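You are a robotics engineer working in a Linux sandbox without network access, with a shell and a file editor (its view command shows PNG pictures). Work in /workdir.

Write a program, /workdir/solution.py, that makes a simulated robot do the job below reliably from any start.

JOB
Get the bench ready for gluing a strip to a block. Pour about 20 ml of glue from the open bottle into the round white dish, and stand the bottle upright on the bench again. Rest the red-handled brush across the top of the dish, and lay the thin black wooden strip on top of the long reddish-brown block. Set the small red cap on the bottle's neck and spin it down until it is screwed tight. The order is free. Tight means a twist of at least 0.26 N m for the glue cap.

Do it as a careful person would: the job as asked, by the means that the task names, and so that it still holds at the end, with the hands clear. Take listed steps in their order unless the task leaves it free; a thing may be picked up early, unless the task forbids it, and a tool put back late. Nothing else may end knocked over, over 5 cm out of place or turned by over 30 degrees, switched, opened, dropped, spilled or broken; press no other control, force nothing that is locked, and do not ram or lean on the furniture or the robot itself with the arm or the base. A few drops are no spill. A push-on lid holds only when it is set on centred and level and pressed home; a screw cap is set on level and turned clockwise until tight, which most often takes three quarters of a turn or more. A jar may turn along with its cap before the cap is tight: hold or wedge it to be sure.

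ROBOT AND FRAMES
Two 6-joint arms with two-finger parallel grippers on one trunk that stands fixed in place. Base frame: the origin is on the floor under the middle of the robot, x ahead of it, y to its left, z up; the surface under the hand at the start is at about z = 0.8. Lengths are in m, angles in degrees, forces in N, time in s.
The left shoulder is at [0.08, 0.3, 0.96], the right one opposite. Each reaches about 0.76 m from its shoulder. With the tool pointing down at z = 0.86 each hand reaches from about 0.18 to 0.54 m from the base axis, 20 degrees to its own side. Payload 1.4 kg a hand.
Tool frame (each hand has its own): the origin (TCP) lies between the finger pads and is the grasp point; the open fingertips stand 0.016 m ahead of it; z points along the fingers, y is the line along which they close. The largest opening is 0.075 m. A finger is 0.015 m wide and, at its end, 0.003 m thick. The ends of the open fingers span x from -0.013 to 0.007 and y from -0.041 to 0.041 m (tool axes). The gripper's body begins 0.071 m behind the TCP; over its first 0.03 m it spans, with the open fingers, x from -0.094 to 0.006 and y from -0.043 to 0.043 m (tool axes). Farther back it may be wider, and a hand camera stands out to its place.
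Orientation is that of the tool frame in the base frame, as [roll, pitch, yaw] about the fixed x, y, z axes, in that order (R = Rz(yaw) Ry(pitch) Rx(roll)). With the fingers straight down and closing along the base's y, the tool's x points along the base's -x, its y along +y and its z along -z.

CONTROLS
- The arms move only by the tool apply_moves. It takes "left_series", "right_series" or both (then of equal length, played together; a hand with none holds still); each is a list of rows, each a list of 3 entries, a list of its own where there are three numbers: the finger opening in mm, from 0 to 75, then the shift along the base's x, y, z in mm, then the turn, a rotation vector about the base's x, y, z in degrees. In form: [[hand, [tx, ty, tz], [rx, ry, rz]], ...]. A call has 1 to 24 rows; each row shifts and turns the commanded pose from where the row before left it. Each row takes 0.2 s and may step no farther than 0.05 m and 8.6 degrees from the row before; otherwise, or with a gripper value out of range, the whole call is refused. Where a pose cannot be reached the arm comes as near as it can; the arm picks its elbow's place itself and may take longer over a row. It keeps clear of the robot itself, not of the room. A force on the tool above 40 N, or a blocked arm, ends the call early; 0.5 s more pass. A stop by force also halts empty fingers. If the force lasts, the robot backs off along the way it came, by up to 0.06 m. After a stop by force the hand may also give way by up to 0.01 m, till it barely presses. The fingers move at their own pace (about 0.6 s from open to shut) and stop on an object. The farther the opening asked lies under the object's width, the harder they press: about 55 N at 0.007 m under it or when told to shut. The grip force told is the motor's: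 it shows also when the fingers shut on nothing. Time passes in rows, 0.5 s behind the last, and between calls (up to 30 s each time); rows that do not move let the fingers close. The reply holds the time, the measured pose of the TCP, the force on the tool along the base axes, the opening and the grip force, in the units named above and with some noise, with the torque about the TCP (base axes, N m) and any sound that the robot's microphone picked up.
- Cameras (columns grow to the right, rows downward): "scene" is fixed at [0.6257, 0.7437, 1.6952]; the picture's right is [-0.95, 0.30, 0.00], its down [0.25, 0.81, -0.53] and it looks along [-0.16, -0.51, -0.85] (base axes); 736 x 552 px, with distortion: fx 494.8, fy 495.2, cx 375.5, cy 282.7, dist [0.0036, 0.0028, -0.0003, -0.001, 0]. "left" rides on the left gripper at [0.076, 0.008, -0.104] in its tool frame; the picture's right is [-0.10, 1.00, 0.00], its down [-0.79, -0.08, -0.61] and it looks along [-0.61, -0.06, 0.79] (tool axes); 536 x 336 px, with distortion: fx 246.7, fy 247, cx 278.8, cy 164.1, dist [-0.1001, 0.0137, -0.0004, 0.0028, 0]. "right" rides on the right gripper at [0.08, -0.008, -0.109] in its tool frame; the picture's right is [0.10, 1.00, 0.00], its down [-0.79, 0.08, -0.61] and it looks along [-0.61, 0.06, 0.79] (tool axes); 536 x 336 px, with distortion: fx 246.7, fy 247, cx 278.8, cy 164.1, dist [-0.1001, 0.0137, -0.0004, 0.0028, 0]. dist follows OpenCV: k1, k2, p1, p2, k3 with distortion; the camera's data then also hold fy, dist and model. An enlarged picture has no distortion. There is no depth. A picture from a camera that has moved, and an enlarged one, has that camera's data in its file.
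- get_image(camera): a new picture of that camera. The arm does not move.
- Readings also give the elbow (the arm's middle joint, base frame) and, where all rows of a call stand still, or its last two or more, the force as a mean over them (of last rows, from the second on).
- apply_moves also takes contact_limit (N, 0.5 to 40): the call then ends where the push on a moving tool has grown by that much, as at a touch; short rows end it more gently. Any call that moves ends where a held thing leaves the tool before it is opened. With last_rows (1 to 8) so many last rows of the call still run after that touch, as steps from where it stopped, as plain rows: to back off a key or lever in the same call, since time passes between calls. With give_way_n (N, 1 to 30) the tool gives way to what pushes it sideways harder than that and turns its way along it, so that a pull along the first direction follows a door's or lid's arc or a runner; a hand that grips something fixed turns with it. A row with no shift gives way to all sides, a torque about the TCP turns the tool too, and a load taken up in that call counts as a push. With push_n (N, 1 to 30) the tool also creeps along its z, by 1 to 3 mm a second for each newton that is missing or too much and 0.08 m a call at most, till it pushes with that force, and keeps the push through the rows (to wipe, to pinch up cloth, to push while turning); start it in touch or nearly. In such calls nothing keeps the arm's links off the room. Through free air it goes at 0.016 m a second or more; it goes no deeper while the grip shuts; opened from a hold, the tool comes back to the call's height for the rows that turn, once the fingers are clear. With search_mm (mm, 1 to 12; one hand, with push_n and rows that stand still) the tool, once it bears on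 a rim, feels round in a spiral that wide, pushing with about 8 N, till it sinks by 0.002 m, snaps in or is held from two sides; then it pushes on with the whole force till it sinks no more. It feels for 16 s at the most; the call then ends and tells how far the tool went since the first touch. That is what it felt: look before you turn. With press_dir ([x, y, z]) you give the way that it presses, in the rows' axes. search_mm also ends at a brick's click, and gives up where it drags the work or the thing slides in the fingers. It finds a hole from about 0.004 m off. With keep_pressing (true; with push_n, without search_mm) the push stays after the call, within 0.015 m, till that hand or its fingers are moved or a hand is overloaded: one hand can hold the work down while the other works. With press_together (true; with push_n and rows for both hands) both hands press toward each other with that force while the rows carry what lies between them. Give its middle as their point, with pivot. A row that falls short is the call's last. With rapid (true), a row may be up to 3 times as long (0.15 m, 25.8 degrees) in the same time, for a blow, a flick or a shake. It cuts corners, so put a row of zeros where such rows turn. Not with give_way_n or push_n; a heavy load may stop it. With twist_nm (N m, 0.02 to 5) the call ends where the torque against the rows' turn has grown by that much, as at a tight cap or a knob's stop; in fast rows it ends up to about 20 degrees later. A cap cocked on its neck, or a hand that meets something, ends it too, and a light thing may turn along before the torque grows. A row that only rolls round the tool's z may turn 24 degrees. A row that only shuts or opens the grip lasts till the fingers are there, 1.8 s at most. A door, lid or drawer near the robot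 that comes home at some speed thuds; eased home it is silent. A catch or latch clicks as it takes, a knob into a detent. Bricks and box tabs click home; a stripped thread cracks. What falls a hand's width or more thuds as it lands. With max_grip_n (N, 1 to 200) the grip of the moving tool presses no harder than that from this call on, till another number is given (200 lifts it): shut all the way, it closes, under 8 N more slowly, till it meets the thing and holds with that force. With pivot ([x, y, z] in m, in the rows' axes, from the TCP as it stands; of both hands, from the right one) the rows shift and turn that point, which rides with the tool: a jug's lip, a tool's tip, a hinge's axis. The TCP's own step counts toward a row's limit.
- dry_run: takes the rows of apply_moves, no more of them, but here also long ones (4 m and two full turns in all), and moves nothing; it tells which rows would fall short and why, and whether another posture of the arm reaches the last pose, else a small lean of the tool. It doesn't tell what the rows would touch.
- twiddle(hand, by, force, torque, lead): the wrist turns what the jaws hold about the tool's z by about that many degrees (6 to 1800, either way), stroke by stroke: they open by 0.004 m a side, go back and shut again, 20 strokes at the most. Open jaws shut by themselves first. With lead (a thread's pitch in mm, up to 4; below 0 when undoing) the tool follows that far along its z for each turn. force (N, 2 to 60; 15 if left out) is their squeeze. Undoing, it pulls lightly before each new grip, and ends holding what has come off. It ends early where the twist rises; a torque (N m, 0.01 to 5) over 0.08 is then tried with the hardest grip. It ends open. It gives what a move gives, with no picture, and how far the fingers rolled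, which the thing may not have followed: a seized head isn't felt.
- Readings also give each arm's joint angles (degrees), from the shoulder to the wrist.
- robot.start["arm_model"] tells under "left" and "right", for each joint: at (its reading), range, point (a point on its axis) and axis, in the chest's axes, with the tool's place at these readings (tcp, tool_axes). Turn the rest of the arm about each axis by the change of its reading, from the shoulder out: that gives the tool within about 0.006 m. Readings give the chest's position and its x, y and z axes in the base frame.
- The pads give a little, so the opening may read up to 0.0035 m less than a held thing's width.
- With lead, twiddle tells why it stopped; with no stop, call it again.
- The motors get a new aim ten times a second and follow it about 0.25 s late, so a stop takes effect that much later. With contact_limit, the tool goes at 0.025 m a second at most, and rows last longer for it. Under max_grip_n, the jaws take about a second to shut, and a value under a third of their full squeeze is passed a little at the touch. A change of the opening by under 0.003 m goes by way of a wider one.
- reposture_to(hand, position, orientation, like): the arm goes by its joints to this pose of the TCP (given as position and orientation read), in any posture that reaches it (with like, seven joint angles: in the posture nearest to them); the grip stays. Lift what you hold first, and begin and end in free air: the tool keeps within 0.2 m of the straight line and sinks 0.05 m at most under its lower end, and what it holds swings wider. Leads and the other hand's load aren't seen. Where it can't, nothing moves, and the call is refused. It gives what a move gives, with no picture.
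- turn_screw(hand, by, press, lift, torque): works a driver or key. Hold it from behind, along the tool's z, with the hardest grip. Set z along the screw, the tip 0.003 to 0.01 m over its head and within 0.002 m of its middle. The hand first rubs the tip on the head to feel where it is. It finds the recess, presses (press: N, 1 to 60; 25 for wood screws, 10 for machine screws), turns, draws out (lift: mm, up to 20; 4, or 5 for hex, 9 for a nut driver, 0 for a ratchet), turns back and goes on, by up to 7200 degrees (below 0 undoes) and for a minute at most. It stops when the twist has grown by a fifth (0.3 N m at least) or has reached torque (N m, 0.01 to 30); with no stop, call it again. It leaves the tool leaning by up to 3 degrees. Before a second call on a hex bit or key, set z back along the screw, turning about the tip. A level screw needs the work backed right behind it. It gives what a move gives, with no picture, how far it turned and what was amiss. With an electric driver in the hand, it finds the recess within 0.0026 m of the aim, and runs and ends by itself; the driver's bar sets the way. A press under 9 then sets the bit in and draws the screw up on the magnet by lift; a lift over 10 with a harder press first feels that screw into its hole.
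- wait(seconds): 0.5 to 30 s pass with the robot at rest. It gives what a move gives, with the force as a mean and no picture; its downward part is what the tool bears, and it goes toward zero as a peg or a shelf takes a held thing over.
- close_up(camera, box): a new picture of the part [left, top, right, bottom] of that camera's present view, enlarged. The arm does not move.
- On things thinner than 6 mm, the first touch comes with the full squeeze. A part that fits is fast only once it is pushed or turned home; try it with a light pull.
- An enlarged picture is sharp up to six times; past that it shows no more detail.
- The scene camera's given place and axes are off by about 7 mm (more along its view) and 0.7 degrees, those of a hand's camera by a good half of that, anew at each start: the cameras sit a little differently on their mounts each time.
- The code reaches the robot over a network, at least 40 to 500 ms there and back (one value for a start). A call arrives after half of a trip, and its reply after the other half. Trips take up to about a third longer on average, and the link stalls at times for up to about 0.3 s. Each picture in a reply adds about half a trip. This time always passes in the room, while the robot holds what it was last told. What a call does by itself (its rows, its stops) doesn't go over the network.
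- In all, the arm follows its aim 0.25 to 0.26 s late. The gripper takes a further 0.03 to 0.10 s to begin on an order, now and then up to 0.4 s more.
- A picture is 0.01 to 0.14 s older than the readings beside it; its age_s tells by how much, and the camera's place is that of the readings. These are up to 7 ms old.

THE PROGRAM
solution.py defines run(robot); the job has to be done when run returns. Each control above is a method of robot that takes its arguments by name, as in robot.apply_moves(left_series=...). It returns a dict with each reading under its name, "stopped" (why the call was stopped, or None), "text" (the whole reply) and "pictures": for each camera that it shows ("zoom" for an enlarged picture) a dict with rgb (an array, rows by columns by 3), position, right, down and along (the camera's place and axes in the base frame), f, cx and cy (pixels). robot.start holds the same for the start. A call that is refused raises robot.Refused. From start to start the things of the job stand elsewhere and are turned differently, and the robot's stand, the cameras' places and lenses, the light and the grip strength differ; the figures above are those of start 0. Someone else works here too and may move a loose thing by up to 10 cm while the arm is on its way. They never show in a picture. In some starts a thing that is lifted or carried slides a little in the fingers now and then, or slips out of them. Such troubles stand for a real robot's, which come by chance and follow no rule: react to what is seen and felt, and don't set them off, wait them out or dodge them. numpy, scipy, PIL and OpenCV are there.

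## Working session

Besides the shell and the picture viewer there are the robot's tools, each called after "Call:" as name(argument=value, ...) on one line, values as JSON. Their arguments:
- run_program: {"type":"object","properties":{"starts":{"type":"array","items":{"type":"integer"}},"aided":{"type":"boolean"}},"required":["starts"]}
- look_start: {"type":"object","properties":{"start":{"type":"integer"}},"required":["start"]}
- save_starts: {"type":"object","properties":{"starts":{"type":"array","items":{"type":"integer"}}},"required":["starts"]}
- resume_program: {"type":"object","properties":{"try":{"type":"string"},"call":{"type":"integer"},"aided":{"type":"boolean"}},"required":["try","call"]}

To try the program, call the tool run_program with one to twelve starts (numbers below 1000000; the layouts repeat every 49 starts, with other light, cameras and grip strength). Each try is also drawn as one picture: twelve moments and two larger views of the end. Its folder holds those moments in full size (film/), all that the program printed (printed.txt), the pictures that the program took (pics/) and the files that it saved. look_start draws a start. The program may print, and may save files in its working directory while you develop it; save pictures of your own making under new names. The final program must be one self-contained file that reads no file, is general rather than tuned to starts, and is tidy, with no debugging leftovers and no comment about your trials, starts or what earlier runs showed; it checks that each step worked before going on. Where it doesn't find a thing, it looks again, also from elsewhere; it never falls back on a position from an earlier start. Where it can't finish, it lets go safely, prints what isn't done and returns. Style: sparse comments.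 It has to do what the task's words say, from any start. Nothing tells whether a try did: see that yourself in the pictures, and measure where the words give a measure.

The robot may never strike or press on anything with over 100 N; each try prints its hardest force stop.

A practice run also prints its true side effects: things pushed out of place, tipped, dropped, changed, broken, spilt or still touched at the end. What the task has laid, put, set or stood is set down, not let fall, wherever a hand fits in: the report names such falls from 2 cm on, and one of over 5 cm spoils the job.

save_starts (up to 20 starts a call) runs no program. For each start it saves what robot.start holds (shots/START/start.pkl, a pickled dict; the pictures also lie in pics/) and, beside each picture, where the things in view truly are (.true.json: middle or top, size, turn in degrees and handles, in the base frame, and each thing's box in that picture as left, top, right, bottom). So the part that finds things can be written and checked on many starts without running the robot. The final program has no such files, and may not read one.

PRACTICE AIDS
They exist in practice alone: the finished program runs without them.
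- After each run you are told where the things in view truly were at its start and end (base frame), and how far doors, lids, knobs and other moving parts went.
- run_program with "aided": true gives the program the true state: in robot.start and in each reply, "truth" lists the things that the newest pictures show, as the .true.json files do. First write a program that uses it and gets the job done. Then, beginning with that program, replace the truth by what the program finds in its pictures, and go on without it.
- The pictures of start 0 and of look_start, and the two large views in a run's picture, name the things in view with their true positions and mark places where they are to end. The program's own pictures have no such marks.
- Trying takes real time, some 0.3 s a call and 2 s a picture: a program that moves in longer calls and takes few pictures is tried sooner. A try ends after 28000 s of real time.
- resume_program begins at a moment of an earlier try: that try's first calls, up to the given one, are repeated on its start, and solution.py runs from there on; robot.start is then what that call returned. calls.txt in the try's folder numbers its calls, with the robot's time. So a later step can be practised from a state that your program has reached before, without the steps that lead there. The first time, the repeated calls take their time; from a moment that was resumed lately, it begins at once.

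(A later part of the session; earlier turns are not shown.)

```bash
cd /workdir; cat src/e_rig.py
```

```text
# ---------------------------------------------------------------- moving

PARK = np.array([15, -45, 118, 55, 0, 0]) * DEG
SURVEY = np.array([[6, 11, 105, 30, 20, -92], [2, 23, 77, 74, -2, -61], [-17, 19, 84, 60, -26, -17],
                   [-10, 25, 74, 61, 14, 29], [-18, 25, 75, 73, -14, 60]]) * DEG


def mirrored(hand, q):
    return q * np.array([SIDE[hand], 1, 1, 1, SIDE[hand], SIDE[hand]])


def joint_path(a, b):
    return np.linspace(a, b, int(abs(b - a).max() / (1.5 * DEG)) + 2)


def pace(hand, path, speed):
    """Postures one row apart, in runs short enough for one call that each ease in and out."""
    T = fk(hand, path)
    distance, angle = gap(T[:-1], T[1:])
    cost = np.max([distance / 0.034, angle / (6 * DEG), abs(np.diff(path, axis=0)).max(1) / (7 * DEG)], 0)
    at = np.r_[0, np.cumsum(cost / speed + 1e-9)]
    calls = int(at[-1] / 20) + 1
    count = int(np.ceil(at[-1] / calls + 0.7))
    share = np.cumsum([min(k + 1, count - k, 2) for k in range(count)], dtype=float)
    return [np.array([np.interp((k + share / share[-1]) * at[-1] / calls, at, joint) for joint in path.T]).T
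            for k in range(calls)]


class Arm:
    """One arm: its readings, what has been learnt about their errors, and what it holds."""

    def __init__(self, hand, start):
        self.hand = hand
        self.offset, self.base, self.drift = np.zeros(6), np.zeros(3), np.eye(4)
        self.sag, self.empty_sag = np.zeros(6), np.zeros(6)
        self.aim = read_pose(start, hand)
        self.mount = inv(self.aim) @ camera_pose(start["pictures"][hand])
        self.opening, self.held, self.hold, self.hold_bias = 0.075, None, None, None
        self.update(start)

    def update(self, reply):
        self.reading = read_joints(reply, self.hand)
        self.width = reply[self.hand + "_gripper_width"]
        self.moment = np.array(reply[self.hand + "_moment"])
        self.follow()

    def follow(self):
        if self.held:
            self.held.T = self.T @ self.hold

    @property
    def q(self):
        return self.reading + self.offset

    @property
    def T(self):
        return self.tool(self.q)

    def tool(self, q):
        return shifted(fk(self.hand, q), self.base) @ self.drift

    def posture(self, T):
        return ik(self.hand, shifted(T @ inv(self.drift), -self.base))

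    def line(self, A, B):
        distance, angle = gap(A, B)
        return self.posture(blend(A, B, np.linspace(0, 1, int(max(distance / 0.008, angle / (2 * DEG))) + 2)))

    def friction(self, q):
        reach = np.linalg.norm((links(self.hand, q)[3] - arm_base(self.hand))[:2])
        return np.array([0.15, np.interp(reach, [0.36, 0.52], [0.45, 0.8]), 0.33, 0.2, 0.26, 0.16]) * DEG

    def row(self, T):
        shift, twist = T[:3, 3] - self.aim[:3, 3], rotvec(T[:3, :3] @ self.aim[:3, :3].T)
        share = 1 / max(1, np.linalg.norm(shift) / 0.049, np.linalg.norm(twist) / (8.5 * DEG))
        self.aim = pose(spin(twist * share) @ self.aim[:3, :3], self.aim[:3, 3] + shift * share)
        return [self.opening * 1000, (shift * share * 1000).tolist(), (twist * share / DEG).tolist()]

    def rows(self, postures):
        """Rows through the postures; each joint is led a little to overcome its friction."""
        last, way, rows = self.q, np.zeros(6), []
        for q in postures:
            way, last = np.clip(way + (q - last) / (0.12 * DEG), -1, 1), q
            rows.append(self.row(fk(self.hand, q - self.offset + self.sag + self.friction(q) * way)))
        return rows

    def learn(self, wanted):
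        short = wanted - self.q
        self.sag = np.clip(self.sag + short - 0.5 * np.clip(short, -0.4 * DEG, 0.4 * DEG), -5 * DEG, 5 * DEG)

    def lose_aim(self):
        self.aim = fk(self.hand, self.reading + self.sag)

    def still(self, count):
        return [[self.opening * 1000, [0, 0, 0], [0, 0, 0]] for _ in range(count)]

    def spheres(self, q=None, opening=None):
        q = self.q if q is None else q
        hand = gripper_spheres(max(self.width, self.opening) if opening is None else opening, self.mount[:3, 3])
        centres, radii = link_spheres(self.hand, q)
        return np.concatenate([carry(self.tool(q), hand[:, :3]), centres + self.base], -2), np.r_[hand[:, 3], radii]


class Rig:
    """Both arms in the room: free space, routes and moves."""

    def __init__(self, robot):
        self.robot = robot
        self.arms = {hand: Arm(hand, robot.start) for hand in SIDE}
        self.things = make_things()
        self.low = self.high = None
        self.random = np.random.default_rng(0)

    def other(self, arm):
        return self.arms["left" if arm.hand == "right" else "right"]

    def call(self, name, **arguments):
        reply = getattr(self.robot, name)(**arguments)
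        for arm in self.arms.values():
            arm.update(reply)
        return reply

    def play(self, paths, speed=1.0, rest=0, touching=False):
        """Follow one path of postures for each arm."""
        runs = {arm: pace(arm.hand, path, speed) for arm, path in paths.items()}
        for k in range(max(map(len, runs.values()))):
            rows = {arm: arm.rows(run[k]) for arm, run in runs.items() if k < len(run)}
            count = min(max(map(len, rows.values())) + rest * all(k + 1 >= len(run) for run in runs.values()), 24)
            stopped = self.call("apply_moves", **{
                arm.hand + "_series": series + arm.still(count - len(series)) for arm, series in rows.items()})["stopped"]
            for arm in rows:
                if stopped:
                    arm.lose_aim()
                elif not touching:
                    arm.learn(runs[arm][k][-1])
            if stopped:
                raise Trouble(f"a move was stopped: {stopped}")

    def slide(self, arm, T, speed=0.6, rest=0, touching=False):
        path = arm.line(arm.T, T)
        if slack(path).min() < min(slack(arm.q), 0) - 2 * DEG:
            raise Trouble("a straight move leaves the arm's reach")
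        self.play({arm: path}, speed, rest, touching)

    def settle(self, arm, T, within=0.0015, tries=5):
        for _ in range(tries):
            distance, angle = gap(arm.T, T)
            if distance < within and angle < within * 10:
                break
            self.slide(arm, T, 0.5, rest=1)

    def fingers(self, arm, opening, **options):
        arm.opening = opening
        return self.call("apply_moves", **{arm.hand + "_series": arm.still(2)}, **options)

    def clearance(self, arm, q, opening=None, load=None, ignore=(), partner=True):
        """Room above the bench and room to everything else, for each posture.

        Fingertips and load are meant to come near the bench and count as 5 mm higher.
        """
        centres, radii = arm.spheres(q, opening)
        allowance = 0.005 * (np.arange(len(radii)) < 24)
        thing, hold = load or (arm.held, arm.hold)
        if thing:
            skin = thing.skin[::len(thing.skin) // 60 + 1]
            centres = np.concatenate([centres, carry(arm.tool(q) @ hold, skin)], 1)
            radii, allowance = np.r_[radii, np.zeros(len(skin))], np.r_[allowance, np.full(len(skin), 0.005)]
        x, y, z = np.moveaxis(centres, -1, 0)
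        walls = np.minimum(self.high[0] - x, np.maximum(y - self.low[1] + 0.04, z - 1.08) - 0.01)
        body = np.minimum(np.maximum(np.maximum(x - 0.16, abs(y) - 0.42), z - 0.9), np.hypot(x + 0.06, y) - 0.06)
        room = np.minimum(walls, np.where(radii > 0.044, 1, body)) - radii
        sizes = np.broadcast_to(radii, room.shape)
        low = np.nonzero(z - radii < BENCH + 0.17)
        points = centres[low]
        for other in self.things.values():
            if other.T is not None and other is not thing and other not in ignore:
                near = (abs(points - other.place) < other.size.max() + 0.06).all(1)
                where = low[0][near], low[1][near]
                room[where] = np.minimum(room[where], other.distance(points[near]) - sizes[where])
        if partner is not False:
            theirs, their_radii = self.other(arm).spheres(partner if np.ndim(partner) else None)
            near = np.nonzero(((centres > theirs.min(0) - 0.13) & (centres < theirs.max(0) + 0.13)).all(-1))
            if len(near[0]):
                apart = (cdist(centres[near], theirs) - their_radii).min(1)
                room[near] = np.minimum(room[near], apart - sizes[near] - 0.004)
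        return (z - radii + allowance).min(1) - BENCH, np.minimum(room.min(1), 0.05)

    def passable(self, arm, path, margin, ignore=()):
        if slack(path).min() < min(1.5 * DEG, slack(path[0]), slack(path[-1])) - 0.5 * DEG:
            return False
        T = arm.tool(path)
        if arm.held and arm.held.name == "bottle":
            tilt = lean(T @ arm.hold)
            if tilt.max() > max(tilt[0], tilt[-1], 25 * DEG) + 4 * DEG:
                return False
        distance, angle = gap(T[:-1], T[1:])
        run = np.r_[0, np.cumsum(distance + 0.05 * angle)]
        for room, need in zip(self.clearance(arm, path, ignore=ignore), (0.02, margin)):
            if (room < np.minimum(need, np.minimum(room[0] + 0.15 * run, room[-1] + 0.15 * (run[-1] - run))) - 0.002).any():
                return False
        return True

    def routes(self, arm, goal):
        """Paths to a posture, the short and low ones first."""
        start = arm.q
        A, B = arm.tool(start), arm.tool(goal)
        yield joint_path(start, goal)
        yield arm.line(A, B)
        for height, back in [(0.85, 0), (0.875, 0), (0.91, 0), (0.91, 0.05), (0.96, 0), (0.96, 0.06), (1.02, 0.04)]:
            ends = []
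            for T in (A, B):
                inward = unit((arm_base(arm.hand) - T[:3, 3]) * [1, 1, 0])
                ends.append(arm.line(T, shifted(T, UP * max(height - T[2, 3], 0) + back * inward)))
            yield np.vstack([ends[0], joint_path(ends[0][-1], ends[1][-1]), ends[1][::-1]])
            yield np.vstack([ends[0], arm.line(arm.tool(ends[0][-1]), arm.tool(ends[1][-1])), ends[1][::-1]])
        for k in range(200):
            vias = []
            for T in (A, B):
                R = rz(self.random.normal(0, 0.3)) @ T[:3, :3]
                vias.append(arm.posture(pose(R, T[:3, 3] + self.random.normal([-0.03, 0, 0.06], 0.03 + k / 4000))))
            if self.random.random() < 0.3:
                vias.insert(1, mirrored(arm.hand, SURVEY[2] + self.random.normal(0, 0.25, 6)))
            if slack(np.array(vias)).min() > 2 * DEG:
                stops = [start] + vias + [goal]
                yield np.vstack([joint_path(a, b) for a, b in zip(stops, stops[1:])])

    def travel(self, arm, goal, speed=1.0, rest=1, ignore=()):
        """Go to a pose or a posture by a free route."""
        goal = arm.posture(goal) if goal.shape == (4, 4) else goal
        for margin in (0.022, 0.008):
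            for path in self.routes(arm, goal):
                if self.passable(arm, path, margin, ignore):
                    return self.play({arm: path}, speed if margin > 0.01 else min(speed, 0.5), rest)
        raise Trouble(f"no free route for the {arm.hand} arm")

    def park(self, arm):
        goal = mirrored(arm.hand, PARK)
        if abs(arm.q - goal).max() > 8 * DEG:
            self.travel(arm, goal, rest=0)
            arm.drift = np.eye(4)
```

```bash
cd /workdir; cat src/f_eyes.py
```

```text
# ---------------------------------------------------------------- seeing

FINGER_ENDS = np.array([TIP * [1, side, 1] + [0, side * 0.0375, 0] for side in (-1, 1)])


class Eyes:
    """The cameras: their calibration, and keeping track of where the things are."""

    def __init__(self, rig):
        self.rig, self.map = rig, BenchMap()
        picture = rig.robot.start["pictures"]["scene"]
        self.overview = View(picture, camera_pose(picture))
        self.scene_error, self.calibrated = np.eye(4), False
        self.axes = {}

    def mask(self, view, own=None, alone=False):
        """Hide what the arms cover."""
        hidden = np.zeros(view.shape, np.uint8)
        pad = 0.004 if self.calibrated else 0.03
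        for arm in [own] if alone else self.rig.arms.values():
            parts = gripper_parts(arm.width)
            if arm is own:
                tool = view.T @ inv(arm.mount)
                hidden |= grow(fill(view.shape, [view.project(carry(tool, part)) for part in parts]), 1.5 * view.f[0] / 250)
                continue
            parts = [part for part in (carry(arm.T, part) for part in parts) if view.depth(part).min() > 0.02]
            hidden |= grow(fill(view.shape, [view.project(part) for part in parts]),
                           min(pad * view.scale(arm.T[:3, 3]), 0.03 * view.f[0]))
            for centre, radius in zip(*arm.spheres()):
                uv = view.project(centre)
                if radius and view.depth(centre) > 0.05 and abs(uv).max() < 3000:
                    cv2.circle(hidden, tuple(int(x) for x in uv), int((radius + pad) * view.scale(centre)), 1, -1)
        view.hidden = hidden > 0
        return view

    def scene(self, box=None):
        """A picture from the fixed camera, or an enlarged part of it."""
        if box is None:
            picture = self.rig.robot.get_image(camera="scene")["pictures"]["scene"]
        else:
            picture = self.rig.robot.close_up(camera="scene", box=[int(x) for x in box])["pictures"]["zoom"]
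        return self.mask(View(picture, self.scene_error @ camera_pose(picture), self.overview.cork))

    def look(self, arm):
        """A picture from the hand; the cork in it tells where the hand really is."""
        picture = self.rig.robot.get_image(camera=arm.hand)["pictures"][arm.hand]
        view = self.mask(View(picture, arm.T @ arm.mount), arm)
        self.axes[arm.hand] = camera_pose(picture)[:3, :3]
        if self.calibrated:
            clear = self.screened(view)
            if self.map.locate(clear, 8) or self.map.locate(clear, 24):
                drift = arm.drift @ inv(arm.T) @ clear.T @ inv(arm.mount)
                distance, angle = gap(drift, np.eye(4))
                if distance < 0.012 and angle < 3 * DEG:
                    arm.drift, view.T, view.located = drift, clear.T, True
                    arm.follow()
                    self.map.add(clear, 0.3)
        return view

    def steer_by(self, arm, thing):
        """Correct the hand's pose by a thing just ahead of it whose place is known; False if it is not seen."""
        view = self.mask(self.look(arm), arm, alone=True)
        T, edged = thing.refine([view], lambda x: shifted(thing.T, x), [0.004] * 3, (0.009, 0.004, 0.002, 0.001))
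        if edged > 0.3:
            arm.drift = arm.drift @ inv(arm.T) @ shifted(arm.T, thing.place - T[:3, 3])
        return edged > 0.3

    def zoom(self, arm, view, points):
        """An enlarged picture around some points from the hand that took the view."""
        picture = self.rig.robot.close_up(camera=arm.hand, box=view.frame(points))["pictures"]["zoom"]
        T = arm.T @ arm.mount @ pose(self.axes[arm.hand].T @ camera_pose(picture)[:3, :3])
        return self.mask(View(picture, T, view.cork), arm)

    def around(self, thing, reach=130):
        """An enlarged picture of a thing's surroundings from the fixed camera."""
        return self.scene(self.overview.frame(thing.place + box([-reach, reach], [-reach, reach], [0, 60])))

    def tiles(self):
        """Enlarged pictures from the fixed camera that together cover the arms' workplace."""
        x, y = mesh(np.linspace(0.25, 0.78, 24), np.linspace(-0.52, 0.6, 48))
        uv = self.overview.project(np.c_[x, y, np.full(len(x), BENCH)])
        uv = uv[self.overview.inside(uv)]
        size = np.array(self.overview.shape[::-1])
        step = size / np.clip(1150 / self.overview.scale(np.array([0.5, 0, BENCH])), 2, 3.6)
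        views = []
        while len(uv) > 15:
            corners = np.clip(uv[::3, None] - step * [[0, 0], [0, 1], [1, 0], [1, 1]], 0, size - step).reshape(-1, 2)
            covered = (abs(uv - (corners + step / 2)[:, None]) <= step / 2 + 0.1).all(-1)
            best = np.argmax(covered @ (1 + np.linalg.norm(uv - uv.mean(0), axis=1) ** 3))
            views.append(self.scene(np.r_[corners[best], corners[best] + step]))
            uv = uv[~covered[best]]
        return views

    def calibrate(self, shots):
        """Fit the fixed camera's error, the arms' errors and the hand cameras' mounts to the cork seen."""
        arms, scene, start = list(self.rig.arms.values()), self.overview.T, self.rig.robot.start
        mounts, tips = [arm.mount for arm in arms], []
        for arm in arms:
            lens = View(start["pictures"][arm.hand], arm.mount)
            found = find_fingertips([view for owner, _, view, _ in shots if owner is arm], lens.project(FINGER_ENDS))
            tips.append(None if found is None else lens.rays(found)[:, :2])
        per_arm = np.r_[np.array([0.5, 0.35, 0.5, 2, 2, 2.5]) * DEG, 0.003, 0.003, 0.007, [0.5 * DEG] * 3, [0.002] * 3]
        spread = np.r_[0.007, 0.007, 0.014, [0.6 * DEG] * 3, per_arm, per_arm, [0.13 * DEG] * 6 * len(shots)]
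        homes = [read_joints(start, arm.hand) for arm in arms]

        def errors_of(x, k):
            """Joint offsets, the shift that leaves the first reading nearly true, and the camera's mount."""
            own, hand = x[6 + 15 * k:][:15], arms[k].hand
            return own[:6], own[12:] + (fk(hand, homes[k]) - fk(hand, homes[k] + own[:6]))[:3, 3], mounts[k] @ nudge(own[6:12])

        def cameras(x):
            known = [errors_of(x, k) for k in range(2)]
            for (arm, reading, _, _), play in zip(shots, x[36:].reshape(-1, 6)):
                offset, base, mount = known[arms.index(arm)]
                yield shifted(fk(arm.hand, reading + offset + play), base) @ mount

        def misfit(x):
            errors, fixed = [np.zeros(1)], scene @ nudge(x[:6])
            for T, (_, _, _, found) in zip(cameras(x), shots):
                if found:
                    rays, points = (a[::len(a) // 25 + 1] for a in found)
                    there = on_plane(fixed, (points - scene[:3, 3]) @ scene[:3, :3])
                    errors.append((on_plane(T, rays) - there)[:, :2].ravel() / 0.0003)
            for k, seen in enumerate(tips):
                if seen is not None:
                    local = carry(inv(errors_of(x, k)[2]), FINGER_ENDS)
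                    errors.append((local[:, :2] / local[:, 2:] - seen).ravel() / 0.0015)
            return np.concatenate(errors)

        x = solve(misfit, spread)
        self.overview.T = scene @ nudge(x[:6])
        self.scene_error, self.calibrated = self.overview.T @ inv(scene), True
        for T, (_, _, view, _) in zip(cameras(x), shots):
            view.T = T
        for k, arm in enumerate(arms):
            arm.offset, arm.base, arm.mount = errors_of(x, k)

    def survey(self):
        """Map the bench, learn the errors of the cameras and the arms, and find the things."""
        rig, arms = self.rig, list(self.rig.arms.values())
        lifts = {arm: arm.line(arm.T, shifted(arm.T, 0.1 * UP)) for arm in arms}
        rig.play({arm: np.vstack([lift, joint_path(lift[-1], mirrored(arm.hand, PARK))]) for arm, lift in lifts.items()})
        tiles = self.tiles()
        for view in tiles:
            self.map.add(view, 2.0)
        shots = []
        for q in SURVEY:
            rig.play({arm: joint_path(arm.q, mirrored(arm.hand, q)) for arm in arms}, rest=2)
            for arm in arms:
                view = self.look(arm)
                shots.append((arm, arm.reading, view, self.map.locate(view, 60)))
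        self.calibrate(shots)
        self.map = BenchMap()
        for view in tiles:
            view.T = self.scene_error @ view.T
            self.map.add(view, 2.0)
        for pair in zip(shots[::2], shots[1::2]):
            for arm, reading, _, _ in pair:
                arm.reading = reading
            for arm, _, view, _ in pair:
                self.mask(view, arm)
        views = sorted((view for _, _, view, _ in shots), key=lambda view: not view.located)
        for view in views:
            if not view.located:
                self.map.locate(view, 8)
            self.map.add(view, 0.45)
        self.outline_bench(tiles + views)
        for thing in rig.things.values():
            self.seek(thing, tiles + views)
        return tiles + views

    def outline_bench(self, views):
        """The corners of the stretch of cork that the views show."""
        x, y = np.arange(0.1, 1.05, 0.005), np.arange(-0.85, 0.95, 0.005)
        points = np.stack([*np.meshgrid(x, y, indexing="ij"), np.full((len(x), len(y)), BENCH)], -1)
        cork, seen = np.zeros(points.shape[:2]), np.zeros(points.shape[:2])
        for view in views:
            uv, away = view.project(points), unit(points - view.T[:3, 3])
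            weight = view.shows(uv) * (away @ view.T[:3, 2] > 0.5) * away[..., 2] ** 2
            cork, seen = cork + weight * sample(view.colour("cork"), uv), seen + weight
        vote = np.where(seen > 0.05, np.where(cork > 0.5 * seen, 1.0, -1.0), 0)
        spans = [np.s_[40:120], np.s_[110:250]]
        for axis in (0, 1, 0, 1):
            total = np.r_[0, np.cumsum(np.moveaxis(vote, axis, 0)[:, spans[1 - axis]].sum(1) - 0.5)]
            gain = np.triu(total[None] - total[:, None])
            spans[axis] = slice(*np.unravel_index(np.argmax(gain), gain.shape))
        self.rig.low = np.array([x[spans[0].start], y[spans[1].start]])
        self.rig.high = np.array([x[spans[0].stop - 1], y[spans[1].stop - 1]])

    def screened(self, view, thing=None):
        """The view without the things that could cover this one or be mistaken for it."""
        covers, larger = [np.zeros(view.shape, bool)], True
        for other in self.rig.things.values():
            larger &= other is not thing
            if other.T is not None and not other.lost and other is not thing and (thing is None or other is not thing.support):
                if larger or other.place[2] > BENCH + 0.01:
                    covers.append(other.silhouette(view))
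        return view.without(grow(np.any(covers, 0), 2))

    def ground(self, view, support=None):
        """Where the view shows what may lie around a thing: cork, its support, or the drop at the front."""
        height, width = view.shape
        v, u = mesh(np.arange(0, height, 4) + 1.5, np.arange(0, width, 4) + 1.5)
        beyond = on_plane(view.T, view.rays(np.c_[u, v]))[:, 0] < self.rig.low[0] + 0.012
        beyond = cv2.resize(0.85 * beyond.reshape(-(-height // 4), -1).astype(np.float32), (width, height))
        return np.max([view.colour("cork"), beyond] + ([view.colour(support.parts[0][0])] if support else []), 0)

    def seek(self, thing, views, within=None):
        """Find a thing lying on the bench or on its support, in all the views that show that place."""
        low, high = self.rig.low + (-0.004 if thing.name == "strip" else 0.015), self.rig.high - [0.025, 0]
        if within and thing.T is not None:
            low, high = np.maximum(low, thing.place[:2] - within), np.minimum(high, thing.place[:2] + within)
        views = [self.screened(view, thing) for view in views]
        grounds = [self.ground(view, thing.support) for view in views]
        hits = [hit for view, ground in zip(views, grounds) if (hit := thing.find(view, low, high, thing.level, ground))]
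        tried, best = [], (0.38 if thing.name == "felt" else 0.45, None)
        for T, merit in sorted(hits, key=lambda hit: -hit[1]):
            if len(tried) < 4 and all(gap(T, other)[0] > 0.008 for other in tried):
                tried.append(T)
                showing = [k for k, view in enumerate(views) if thing.score(view, T[None])[1][0] > 0.45]
                if len(showing) > 1:
                    T, edged = thing.fit_flat([views[k] for k in showing], T, (0.004, 0.002, 0.001))
                    fit = np.mean([thing.score(views[k], T[None], grounds[k])[0] for k in showing])
                    merit = edged * np.sqrt(fit) * len(showing) ** 0.15
                if merit > best[0] and (T[:2, 3] > low - 0.004).all() and (T[:2, 3] < high + 0.01).all():
                    best = merit, T
        if best[1] is not None:
            thing.T, thing.lost = best[1], False
        return best[1] is not None

    def confirm(self, thing, views):
        """Refit a thing where it is thought to be: its pose and how outline, colours and cover agree, or None."""
        views = [self.screened(view, thing) for view in views if 0.03 < view.depth(thing.place) < view.f[0] / 400]
        views = [view for view in views if thing.score(view, thing.T[None])[1][0] > 0.4]
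        if not views:
            return None
        T, edged = thing.fit_flat(views, thing.T, spread=0.005)
        return T, edged, *np.mean([(thing.score(view, T[None])[0][0], thing.bare(view, T)) for view in views], 0)

    def review(self, views, focus=None):
        """Check the things in sight and look for those that have left their place; True if the focus is seen."""
        seen, held = False, [arm.held for arm in self.rig.arms.values()]
        for thing in self.rig.things.values():
            if thing.T is None or thing in held:
                continue
            steep = [view for view in views if thing is focus or unit(view.T[:3, 3] - thing.place)[2] > 0.4]
            found = self.confirm(thing, steep)
            if found is None:
                continue
            T, edged, fit, bare = found
            thing.lost = bare > (0.55 if thing.name in ("felt", "bottle") else 0.2) or edged + fit < 0.6
            if thing.lost:
                self.seek(thing, views + [self.around(thing)], 0.16)
            elif edged > 0.45 and (thing is focus or edged > 0.6 and gap(thing.T, T)[0] > 0.008):
                thing.T = T
            seen |= thing is focus and not thing.lost
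        return seen

    def vantages(self, arm, point, distances, steepness):
        """Postures whose camera faces a point, and what each costs."""
        azimuth, down, roll, distance = mesh(np.arange(0, 360, 12) * DEG, np.array(steepness) * DEG, np.arange(-120, 121, 20) * DEG, distances)
        R = pointing(azimuth, np.pi / 2 - down)
        q = arm.posture(pose(R @ rz(roll + np.pi / 2) @ rx(-10 * DEG), point - distance[:, None] * R[:, :, 2]) @ inv(arm.mount))
        q = q[slack(q) > 5 * DEG]
        if not len(q):
            return q, np.zeros(0)
        floor, room = self.rig.clearance(arm, q, partner=mirrored(self.rig.other(arm).hand, PARK))
        cost = ramp(slack(q), 25 * DEG, 0) ** 2 + ramp(floor, 0.12, 0.02) ** 2 + ramp(room, 0.05, 0.01) ** 2 + 0.1 * abs(q - arm.q).max(1)
        free = (floor > 0.04) & (room > 0.02)
        return q[free], cost[free]

    def hunt(self, thing):
        """Look for a thing from the fixed camera, then from above its last place, then from everywhere."""
        rig = self.rig
        for arm in rig.arms.values():
            rig.park(arm)
        views = self.tiles()
        self.review(views)
        if self.seek(thing, views, 0.25):
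            return
        stops = [(arm, mirrored(arm.hand, q)) for arm in rig.arms.values() for q in SURVEY]
        for arm in rig.arms.values() if thing.T is not None else []:
            q, cost = self.vantages(arm, thing.place, [0.3], (50, 65, 80))
            stops = [(arm, q[k]) for k in np.argsort(cost)[:1]] + stops
        for arm, q in stops:
            rig.park(rig.other(arm))
            rig.travel(arm, q, rest=2)
            views = [self.look(arm)]
            self.review(views)
            if self.seek(thing, views + [self.scene()]):
                return
        raise Trouble(f"the {thing.name} is not to be seen")

    def in_hand(self, arm, view, guess):
        """Where the held thing appears in the tool's frame, and how well its outline was seen."""
        thing, T = arm.held, arm.T

        def fit(start, reaches):
            fitted, edged = thing.refine([view], lambda x: T @ nudge(x) @ start,
                                         np.array([0.005, 0.001, 0.005, 0.02, 0.15, 0.02]), reaches)
            return inv(T) @ fitted, edged

        best = fit(guess, (0.0015, 0.001))
        if best[1] < 0.8:
            moved = max((fit(inv(T) @ shifted(T @ guess, -slid * UP), (0.006, 0.003, 0.002, 0.001)) for slid in (0, 0.008, 0.016)),
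                        key=lambda found: found[1])
            best = moved if moved[1] > best[1] + 0.12 else best
        return best
```

```bash
cd /workdir; cat src/g_hands.py
```

```text
# ---------------------------------------------------------------- handling

# Width where it is held, opening on the way there, squeeze, and the tool's tilts.
HANDLING = {
    "bottle": (0.053, 0.075, 40, (-55, -35, -10, 15, 35, 50, 62)),
    "cap": (0.029, 0.055, 30, (0, -30, -15, 15, 30, 42, 50)),
    "brush": (0.024, 0.05, 40, (0, -30, -15, 15, 30, 42, 50)),
    "strip": (0.02, 0.044, 30, (0, -30, -15, 15, 30, 42, 50)),
}
RELAY = 0.7


def grips(thing):
    """Poses of the tool in the thing's frame, one for each tilt."""
    tilt = np.array(HANDLING[thing.name][3]) * DEG
    R = pointing(0, tilt)
    if thing.name == "bottle":
        x, z = 0.002 * np.sign(tilt), np.interp(tilt / DEG, [-55, -35, 35, 62], [0.057, 0.062, 0.062, 0.064])
    elif thing.name == "cap":
        x, z = -0.003 * np.sin(tilt), np.where(tilt == 0, 0.023, 0.02)
    else:
        lowest = (R @ np.array([[0.007, -0.008], [0, 0], [0.016, 0.016]]))[:, 2].min(1)
        x, z = -0.012 * np.sin(tilt), (0.001 if thing.name == "strip" else 0.002) - lowest
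    tools = pose(R, np.c_[x, 0 * x, z])
    if thing.name == "brush":
        tools = standing(np.array([0.006, 0.006]), 0, np.array([0, np.pi]), 0)[:, None] @ tools
    return tools.reshape(-1, 4, 4)


def turns(thing, step=15):
    """Turns about the upright axis that leave a thing the same."""
    return pose(rz(np.arange(0, 2 * np.pi - 0.01, thing.symmetry or step * DEG)))


def drawn_back(T, distance):
    return T @ pose(p=(0, 0, -distance))


class Hands:
    """Taking things up and setting them down, by way of other places on the bench where the reach demands it."""

    def __init__(self, rig, eyes):
        self.rig, self.eyes, self.arms = rig, eyes, list(rig.arms.values())
        self.whim = 0.0

    def risk(self, arm, tools, thing, support=None, partner=None, opening=None):
        """A cost for each tool pose at which the thing is taken or left; infinite where that cannot be."""
        shape, tools = tools.shape[:-2], tools.reshape(-1, 4, 4)
        partner = mirrored(self.rig.other(arm).hand, PARK) if partner is None else partner
        q, back, up = (arm.posture(T) for T in (tools, drawn_back(tools, 0.035), shifted(tools, 0.02 * UP)))
        spare = np.min([slack(q), slack(back) + 2 * DEG, slack(up) + 2 * DEG], 0)
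        cost, reachable = np.full(len(q), np.inf), np.nonzero(spare > 2 * DEG)[0]
        for k in np.array_split(reachable, len(reachable) // 300 + 1) if len(reachable) else []:
            floor, room = np.min([self.rig.clearance(arm, postures[k], opening or HANDLING[thing.name][1], (None, None),
                                                     (thing, support), partner) for postures in (q, back)], 0)
            strain = ramp(spare[k], 16 * DEG, 2 * DEG) ** 2 + 1.5 * ramp(room, 0.025, 0.003) ** 2
            cost[k] = np.where((floor > 0.003) & (room > 0.003), strain + 0.1 * (1 + tools[k, 2, 2]), np.inf)
        return (cost + self.whim * self.rig.random.random(len(cost))).reshape(shape)

    def room(self, thing, poses, support=None):
        """How far the thing would be from the other things at each pose."""
        skin = carry(poses, thing.skin[::len(thing.skin) // 60 + 1])
        return np.min([other.distance(skin.reshape(-1, 3)).reshape(len(poses), -1).min(1)
                       for other in self.rig.things.values() if other.T is not None and other not in (thing, support)], 0)

    def spots(self, thing):
        """Free places on the bench within both arms' workplace."""
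        low, high, step = self.rig.low + 0.045, self.rig.high - 0.07, 0.035 if thing.round else 0.05
        poses = standing(*mesh(np.arange(max(low[0], 0.27), min(high[0], 0.62), step), np.arange(max(low[1], -0.32), 0.37, step),
                               [0] if thing.round else np.arange(0, thing.symmetry - 0.01, 30 * DEG)))
        on_bench = carry(poses, thing.skin)[..., 0].min(1) > self.rig.low[0] + 0.005
        return poses[on_bench & (self.room(thing, poses) > 0.025)]

    def plan(self, thing, finish, partner=None):
        """The best first grip, given what it costs to finish with each arm and tilt.

        Returns the arm, the grip, and the places with their costs at which to leave the thing for
        another grip (None if this grip can finish). The partner's posture holds for the last grip.
        """
        def table(poses, step, posture=None):
            tools = poses[:, None, None] @ turns(thing, step)[:, None] @ grips(thing)
            return np.array([self.risk(arm, tools, thing, partner=posture) for arm in self.arms])

        def choice(costs):
            a, k, t = np.unravel_index(np.argmin(costs), costs.shape)
            return self.arms[a], turns(thing, 5)[k] @ grips(thing)[t]

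        direct = table(thing.T[None], 5, partner)[:, 0] + finish[:, None]
        if direct.min() < RELAY + 0.1:
            return *choice(direct), None
        spots = self.spots(thing)
        spots = spots[np.linalg.norm(spots[:, :3, 3] - thing.place, axis=1) > (0.03 if thing.round else 0)]
        costs = table(spots, 15).min(2) + 0.3 * np.linalg.norm(spots[:, :3, 3] - thing.place, axis=1)[:, None]
        last = costs if partner is None else table(spots, 15, partner).min(2)
        lying = (last + finish[:, None]).min((0, 2))
        onward = (costs + lying[:, None]).min(1) + RELAY
        lying = np.minimum(lying, (costs + onward[:, None]).min((0, 2)))
        onward = (costs + lying[:, None]).min(1) + RELAY
        indirect = table(thing.T[None], 5)[:, 0] + onward[:, None]
        if min(direct.min(), indirect.min()) == np.inf:
            if onward.min() < np.inf and not thing.round:
                return None, None, None
            raise Trouble(f"no way to take the {thing.name} where it is needed")
        if direct.min() <= indirect.min():
            return *choice(direct), None
        return *choice(indirect), (spots, lying + 0.3 * np.linalg.norm(spots[:, :3, 3] - thing.place, axis=1))

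    def stage(self, thing, finish, partner=None):
        """Shift the thing until one grip can finish with it; returns that arm and grip."""
        for _ in range(6):
            if thing.T is None or thing.lost:
                self.eyes.hunt(thing)
            arm, grip, relay = self.plan(thing, finish, partner)
            if arm is None:
                self.rake(thing)
                continue
            if relay is None:
                return arm, grip
            self.rig.park(self.rig.other(arm))
            if self.grasp(arm, thing, grip):
                self.lift(arm)
                self.put(arm, lambda: relay)
        raise Trouble(f"the {thing.name} could not be brought within reach")

    def fetch(self, thing, finish):
        """Take the thing up in a grip that can finish; returns the arm."""
        for _ in range(4):
            arm, grip = self.stage(thing, finish)
            self.rig.park(self.rig.other(arm))
            if self.grasp(arm, thing, grip):
                self.lift(arm)
                return arm
        raise Trouble(f"the {thing.name} does not stay where it is seen")

    def rake(self, thing):
        """Slide a flat thing that no grip reaches to a better place with the shut fingers."""
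        rig, planned, options = self.rig, thing.T, []
        along, push = mesh(np.array([-0.38, -0.2, 0, 0.2, 0.38]) * thing.size[0], [-0.08, -0.05, -0.03, 0.03, 0.05, 0.08])
        gyration = thing.size[0] ** 2 / 12
        moved = np.linspace(0.25, 1, 4)[:, None] * push * gyration / (gyration + along ** 2)
        passed = thing.T @ standing(0, moved, moved * along / gyration, 0)
        free = (self.room(thing, passed.reshape(-1, 4, 4)).reshape(4, -1) > 0.006).all(0)
        free &= (passed[-1, :, :2, 3] > rig.low + 0.04).all(1)
        tools = passed[-1, :, None, None] @ turns(thing)[:, None] @ grips(thing)
        after = np.min([self.risk(arm, tools, thing).min((1, 2)) for arm in self.arms], 0)
        azimuth, tilt, roll = mesh(np.arange(0, 360, 15) * DEG, np.array([0, 25, 40, 48, 55]) * DEG, np.arange(-60, 61, 30) * DEG)
        R = pointing(azimuth, tilt) @ rz(roll)
        tips = R @ box([-7, 7], [-4, 4], [16]).T
        shut = pose(R, 0.002 * UP - tips[np.arange(len(R)), :, np.argmin(tips[:, 2], 1)])
        behind = -np.sign(push) * (thing.size[1] / 2 + thing.size[2] + 0.004)
        starts, ends = (shifted(shut, carry(thing.T, np.c_[along, y, 0 * y])[:, None])
                        for y in (behind, push - np.sign(push) * thing.size[1] / 2))
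        for arm in self.arms:
            distance = np.linalg.norm(passed[-1, :, :3, 3] - arm_base(arm.hand), axis=1)
            costs = self.risk(arm, starts, None, opening=0.002) + self.risk(arm, ends, thing, opening=0.002) + 0.2 * abs(roll)
            costs += np.where(free, np.minimum(after, 30 * distance) + 3 * abs(push), np.inf)[:, None]
            k = np.unravel_index(np.argmin(costs), costs.shape)
            options.append((costs[k], arm, starts[k], ends[k], passed[-1, k[0]]))
        cost, arm, start, end, result = min(options, key=lambda option: option[0])
        if cost == np.inf:
            raise Trouble(f"the {thing.name} is out of reach")
        rig.park(rig.other(arm))
        rig.fingers(arm, 0.002)
        rig.travel(arm, self.clear_of(arm, start, UP, 0.04), rest=2)
        if self.eyes.review([self.eyes.look(arm)], thing) and gap(planned, thing.T)[0] < 0.01:
            rig.slide(arm, start, 0.25, rest=1)
            rig.settle(arm, start, tries=2)
            rig.slide(arm, end, 0.2, touching=True)
            thing.T, thing.lost = result, True
            rig.slide(arm, self.clear_of(arm, arm.T, UP, 0.07), 0.4, rest=2)
            self.eyes.seek(thing, [self.eyes.look(arm), self.eyes.around(thing)], 0.12)

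    def clear_of(self, arm, T, way, distance):
        """A reachable pose about that far from T and roughly that way, with the same axes."""
        inward = unit((arm_base(arm.hand) - T[:3, 3]) * [1, 1, 0])
        ways = unit(np.array([way, way + 0.4 * inward, way + UP, way + inward, way - 0.4 * inward, way + 2 * inward]))
        poses = shifted(T, (np.array([1, 0.75, 0.5, 0.3])[:, None, None] * distance * ways).reshape(-1, 3))
        q = arm.posture(poses)
        room = self.rig.clearance(arm, q)[1]
        good = (slack(q) > 2 * DEG) & (room > min(0.012, room.max() - 0.001))
        return poses[np.argmax(good)]

    def grasp(self, arm, thing, grip):
        """Close the fingers on the thing; False if it turns out to be elsewhere."""
        rig, eyes, planned = self.rig, self.eyes, thing.T
        width, opening, squeeze, _ = HANDLING[thing.name]
        rig.fingers(arm, opening)
        T = thing.T @ grip
        rig.travel(arm, self.clear_of(arm, T, unit(UP - T[:3, 2]), 0.1), rest=2)
        for back in (0.06 if thing.name == "bottle" else 0.035, 0.02, 0):
            if not eyes.review([eyes.look(arm)], thing):
                thing.lost = True
            moved, turned = gap(planned, thing.T)
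            if thing.lost or moved > 0.012 or turned > 8 * DEG:
                rig.slide(arm, self.clear_of(arm, arm.T, -arm.T[:3, 2], 0.04))
                return False
            T = drawn_back(thing.T @ grip, back)
            if back > 0.03:
                rig.travel(arm, self.clear_of(arm, thing.T @ grip, -T[:3, 2], back), 0.6, rest=2)
            else:
                rig.slide(arm, T, 0.35, rest=2 if back else 1)
        rig.settle(arm, T, 0.0012, 3)
        rig.fingers(arm, 0, max_grip_n=squeeze)
        if not width - 0.006 < arm.width < width + 0.003:
            thing.lost = True
            self.release(arm, opening)
            raise Trouble(f"the fingers did not close on the {thing.name}")
        view = eyes.look(arm)
        thing.T = shifted(thing.T, arm.T[:3, 1] * [1, 1, 0] * -carry(inv(arm.T) @ thing.T, grip[:3, 3])[0, 1])
        eyes.review([view], thing)
        arm.held, arm.hold, arm.empty_sag, thing.support = thing, inv(arm.T) @ thing.T, arm.sag, None
        arm.hold_bias = inv(arm.hold) @ eyes.in_hand(arm, view, arm.hold)[0]
        return True

    def examine(self, arm, focus=None):
        """Check the grip and the things around; True if the focus is in sight."""
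        view = self.eyes.look(arm)
        if arm.width < HANDLING[arm.held.name][0] - 0.007:
            raise Trouble(f"the {arm.held.name} has slipped out")
        seen, edged = self.eyes.in_hand(arm, view, arm.hold @ arm.hold_bias)
        if edged > 0.45:
            arm.hold = seen @ inv(arm.hold_bias)
            arm.follow()
        return self.eyes.review([view], focus)

    def lift(self, arm):
        T = self.clear_of(arm, arm.T, UP, 0.03)
        self.rig.slide(arm, T, 0.25, rest=1)
        self.rig.settle(arm, T, 0.005, 2)
        self.examine(arm)

    def bring(self, arm, goals, support=None):
        """Carry the held thing to just above the best of goals(), which gives poses and their costs; returns that."""
        rig, thing = self.rig, arm.held
        for _ in range(4):
            poses, costs = goals()
            poses, costs = poses[np.argsort(costs)[:400]], np.sort(costs)[:400]
            costs = costs + np.where(self.room(thing, poses, support) > 0.008, 0, np.inf)
            poses = poses[:, None] @ turns(thing, 10)
            costs = costs[:, None] + self.risk(arm, poses @ inv(arm.hold), thing, support)
            costs += 0.05 * gap(poses, thing.T)[1]
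            if costs.min() == np.inf:
                raise Trouble(f"no place within reach for the {thing.name}")
            goal = poses[np.unravel_index(np.argmin(costs), costs.shape)]
            before = support and support.T
            rig.travel(arm, self.clear_of(arm, goal @ inv(arm.hold), UP, 0.025), 0.45 if thing.name == "bottle" else 0.7, rest=2)
            if not self.examine(arm, support) and support:
                self.eyes.review([self.eyes.around(support)], support)
            if support and support.lost:
                raise Trouble(f"the {support.name} is gone")
            if support:
                if gap(before, support.T)[0] > 0.015 or gap(before, support.T)[1] > 10 * DEG:
                    continue
                goal = support.T @ inv(before) @ goal
            if self.room(thing, goal[None], support)[0] > 0.004 and slack(arm.posture(goal @ inv(arm.hold))) > 0:
                return goal
        raise Trouble(f"the {thing.name} could not be set down")

    def put(self, arm, goals, support=None):
        """Set the held thing down and let go."""
        self.lower(arm, self.bring(arm, goals, support) @ inv(arm.hold))
        arm.held.support = support
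        self.release(arm)

    def lower(self, arm, T):
        """Come down to a pose, and on until the load rests."""
        above = shifted(T, 0.006 * UP)
        self.rig.slide(arm, above, 0.25, rest=1)
        self.rig.settle(arm, above, 0.002, 2)
        for depth in (0.003, 0.006, 0.01, 0.014):
            height = arm.T[2, 3]
            self.rig.slide(arm, shifted(T, -depth * UP), 0.12, rest=1, touching=True)
            if arm.T[2, 3] > T[2, 3] - depth + 0.0025 or height - arm.T[2, 3] < 0.0008:
                break

    def release(self, arm, opening=None):
        """Open the fingers and draw back."""
        thing, T = arm.held, arm.T
        if thing:
            arm.sag, opening = arm.empty_sag, HANDLING[thing.name][1]
            self.rig.slide(arm, shifted(T, (0.002 if thing.support else -0.0005) * UP), 0.3, touching=True)
            thing.T = standing(*thing.place[:2], heading(thing.T), thing.level)
        arm.held = None
        self.rig.fingers(arm, opening)
        self.rig.slide(arm, self.clear_of(arm, T, -T[:3, 2], 0.06 if opening > 0.07 else 0.045), 0.35, rest=2)
        self.eyes.review([self.eyes.look(arm)], thing)

    def lay(self, thing, support, goals):
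        """Move a thing onto a support, to one of goals()."""
        if support and (support.T is None or support.lost):
            self.eyes.hunt(support)
        poses, costs = goals()
        costs = costs + np.where(self.room(thing, poses, support) > 0.008, 0, np.inf)
        tools = poses[:, None, None] @ turns(thing)[:, None] @ grips(thing)
        finish = np.array([(self.risk(arm, tools, thing, support).min(1) + costs[:, None]).min(0) for arm in self.arms])
        self.put(self.fetch(thing, finish), goals, support)
```

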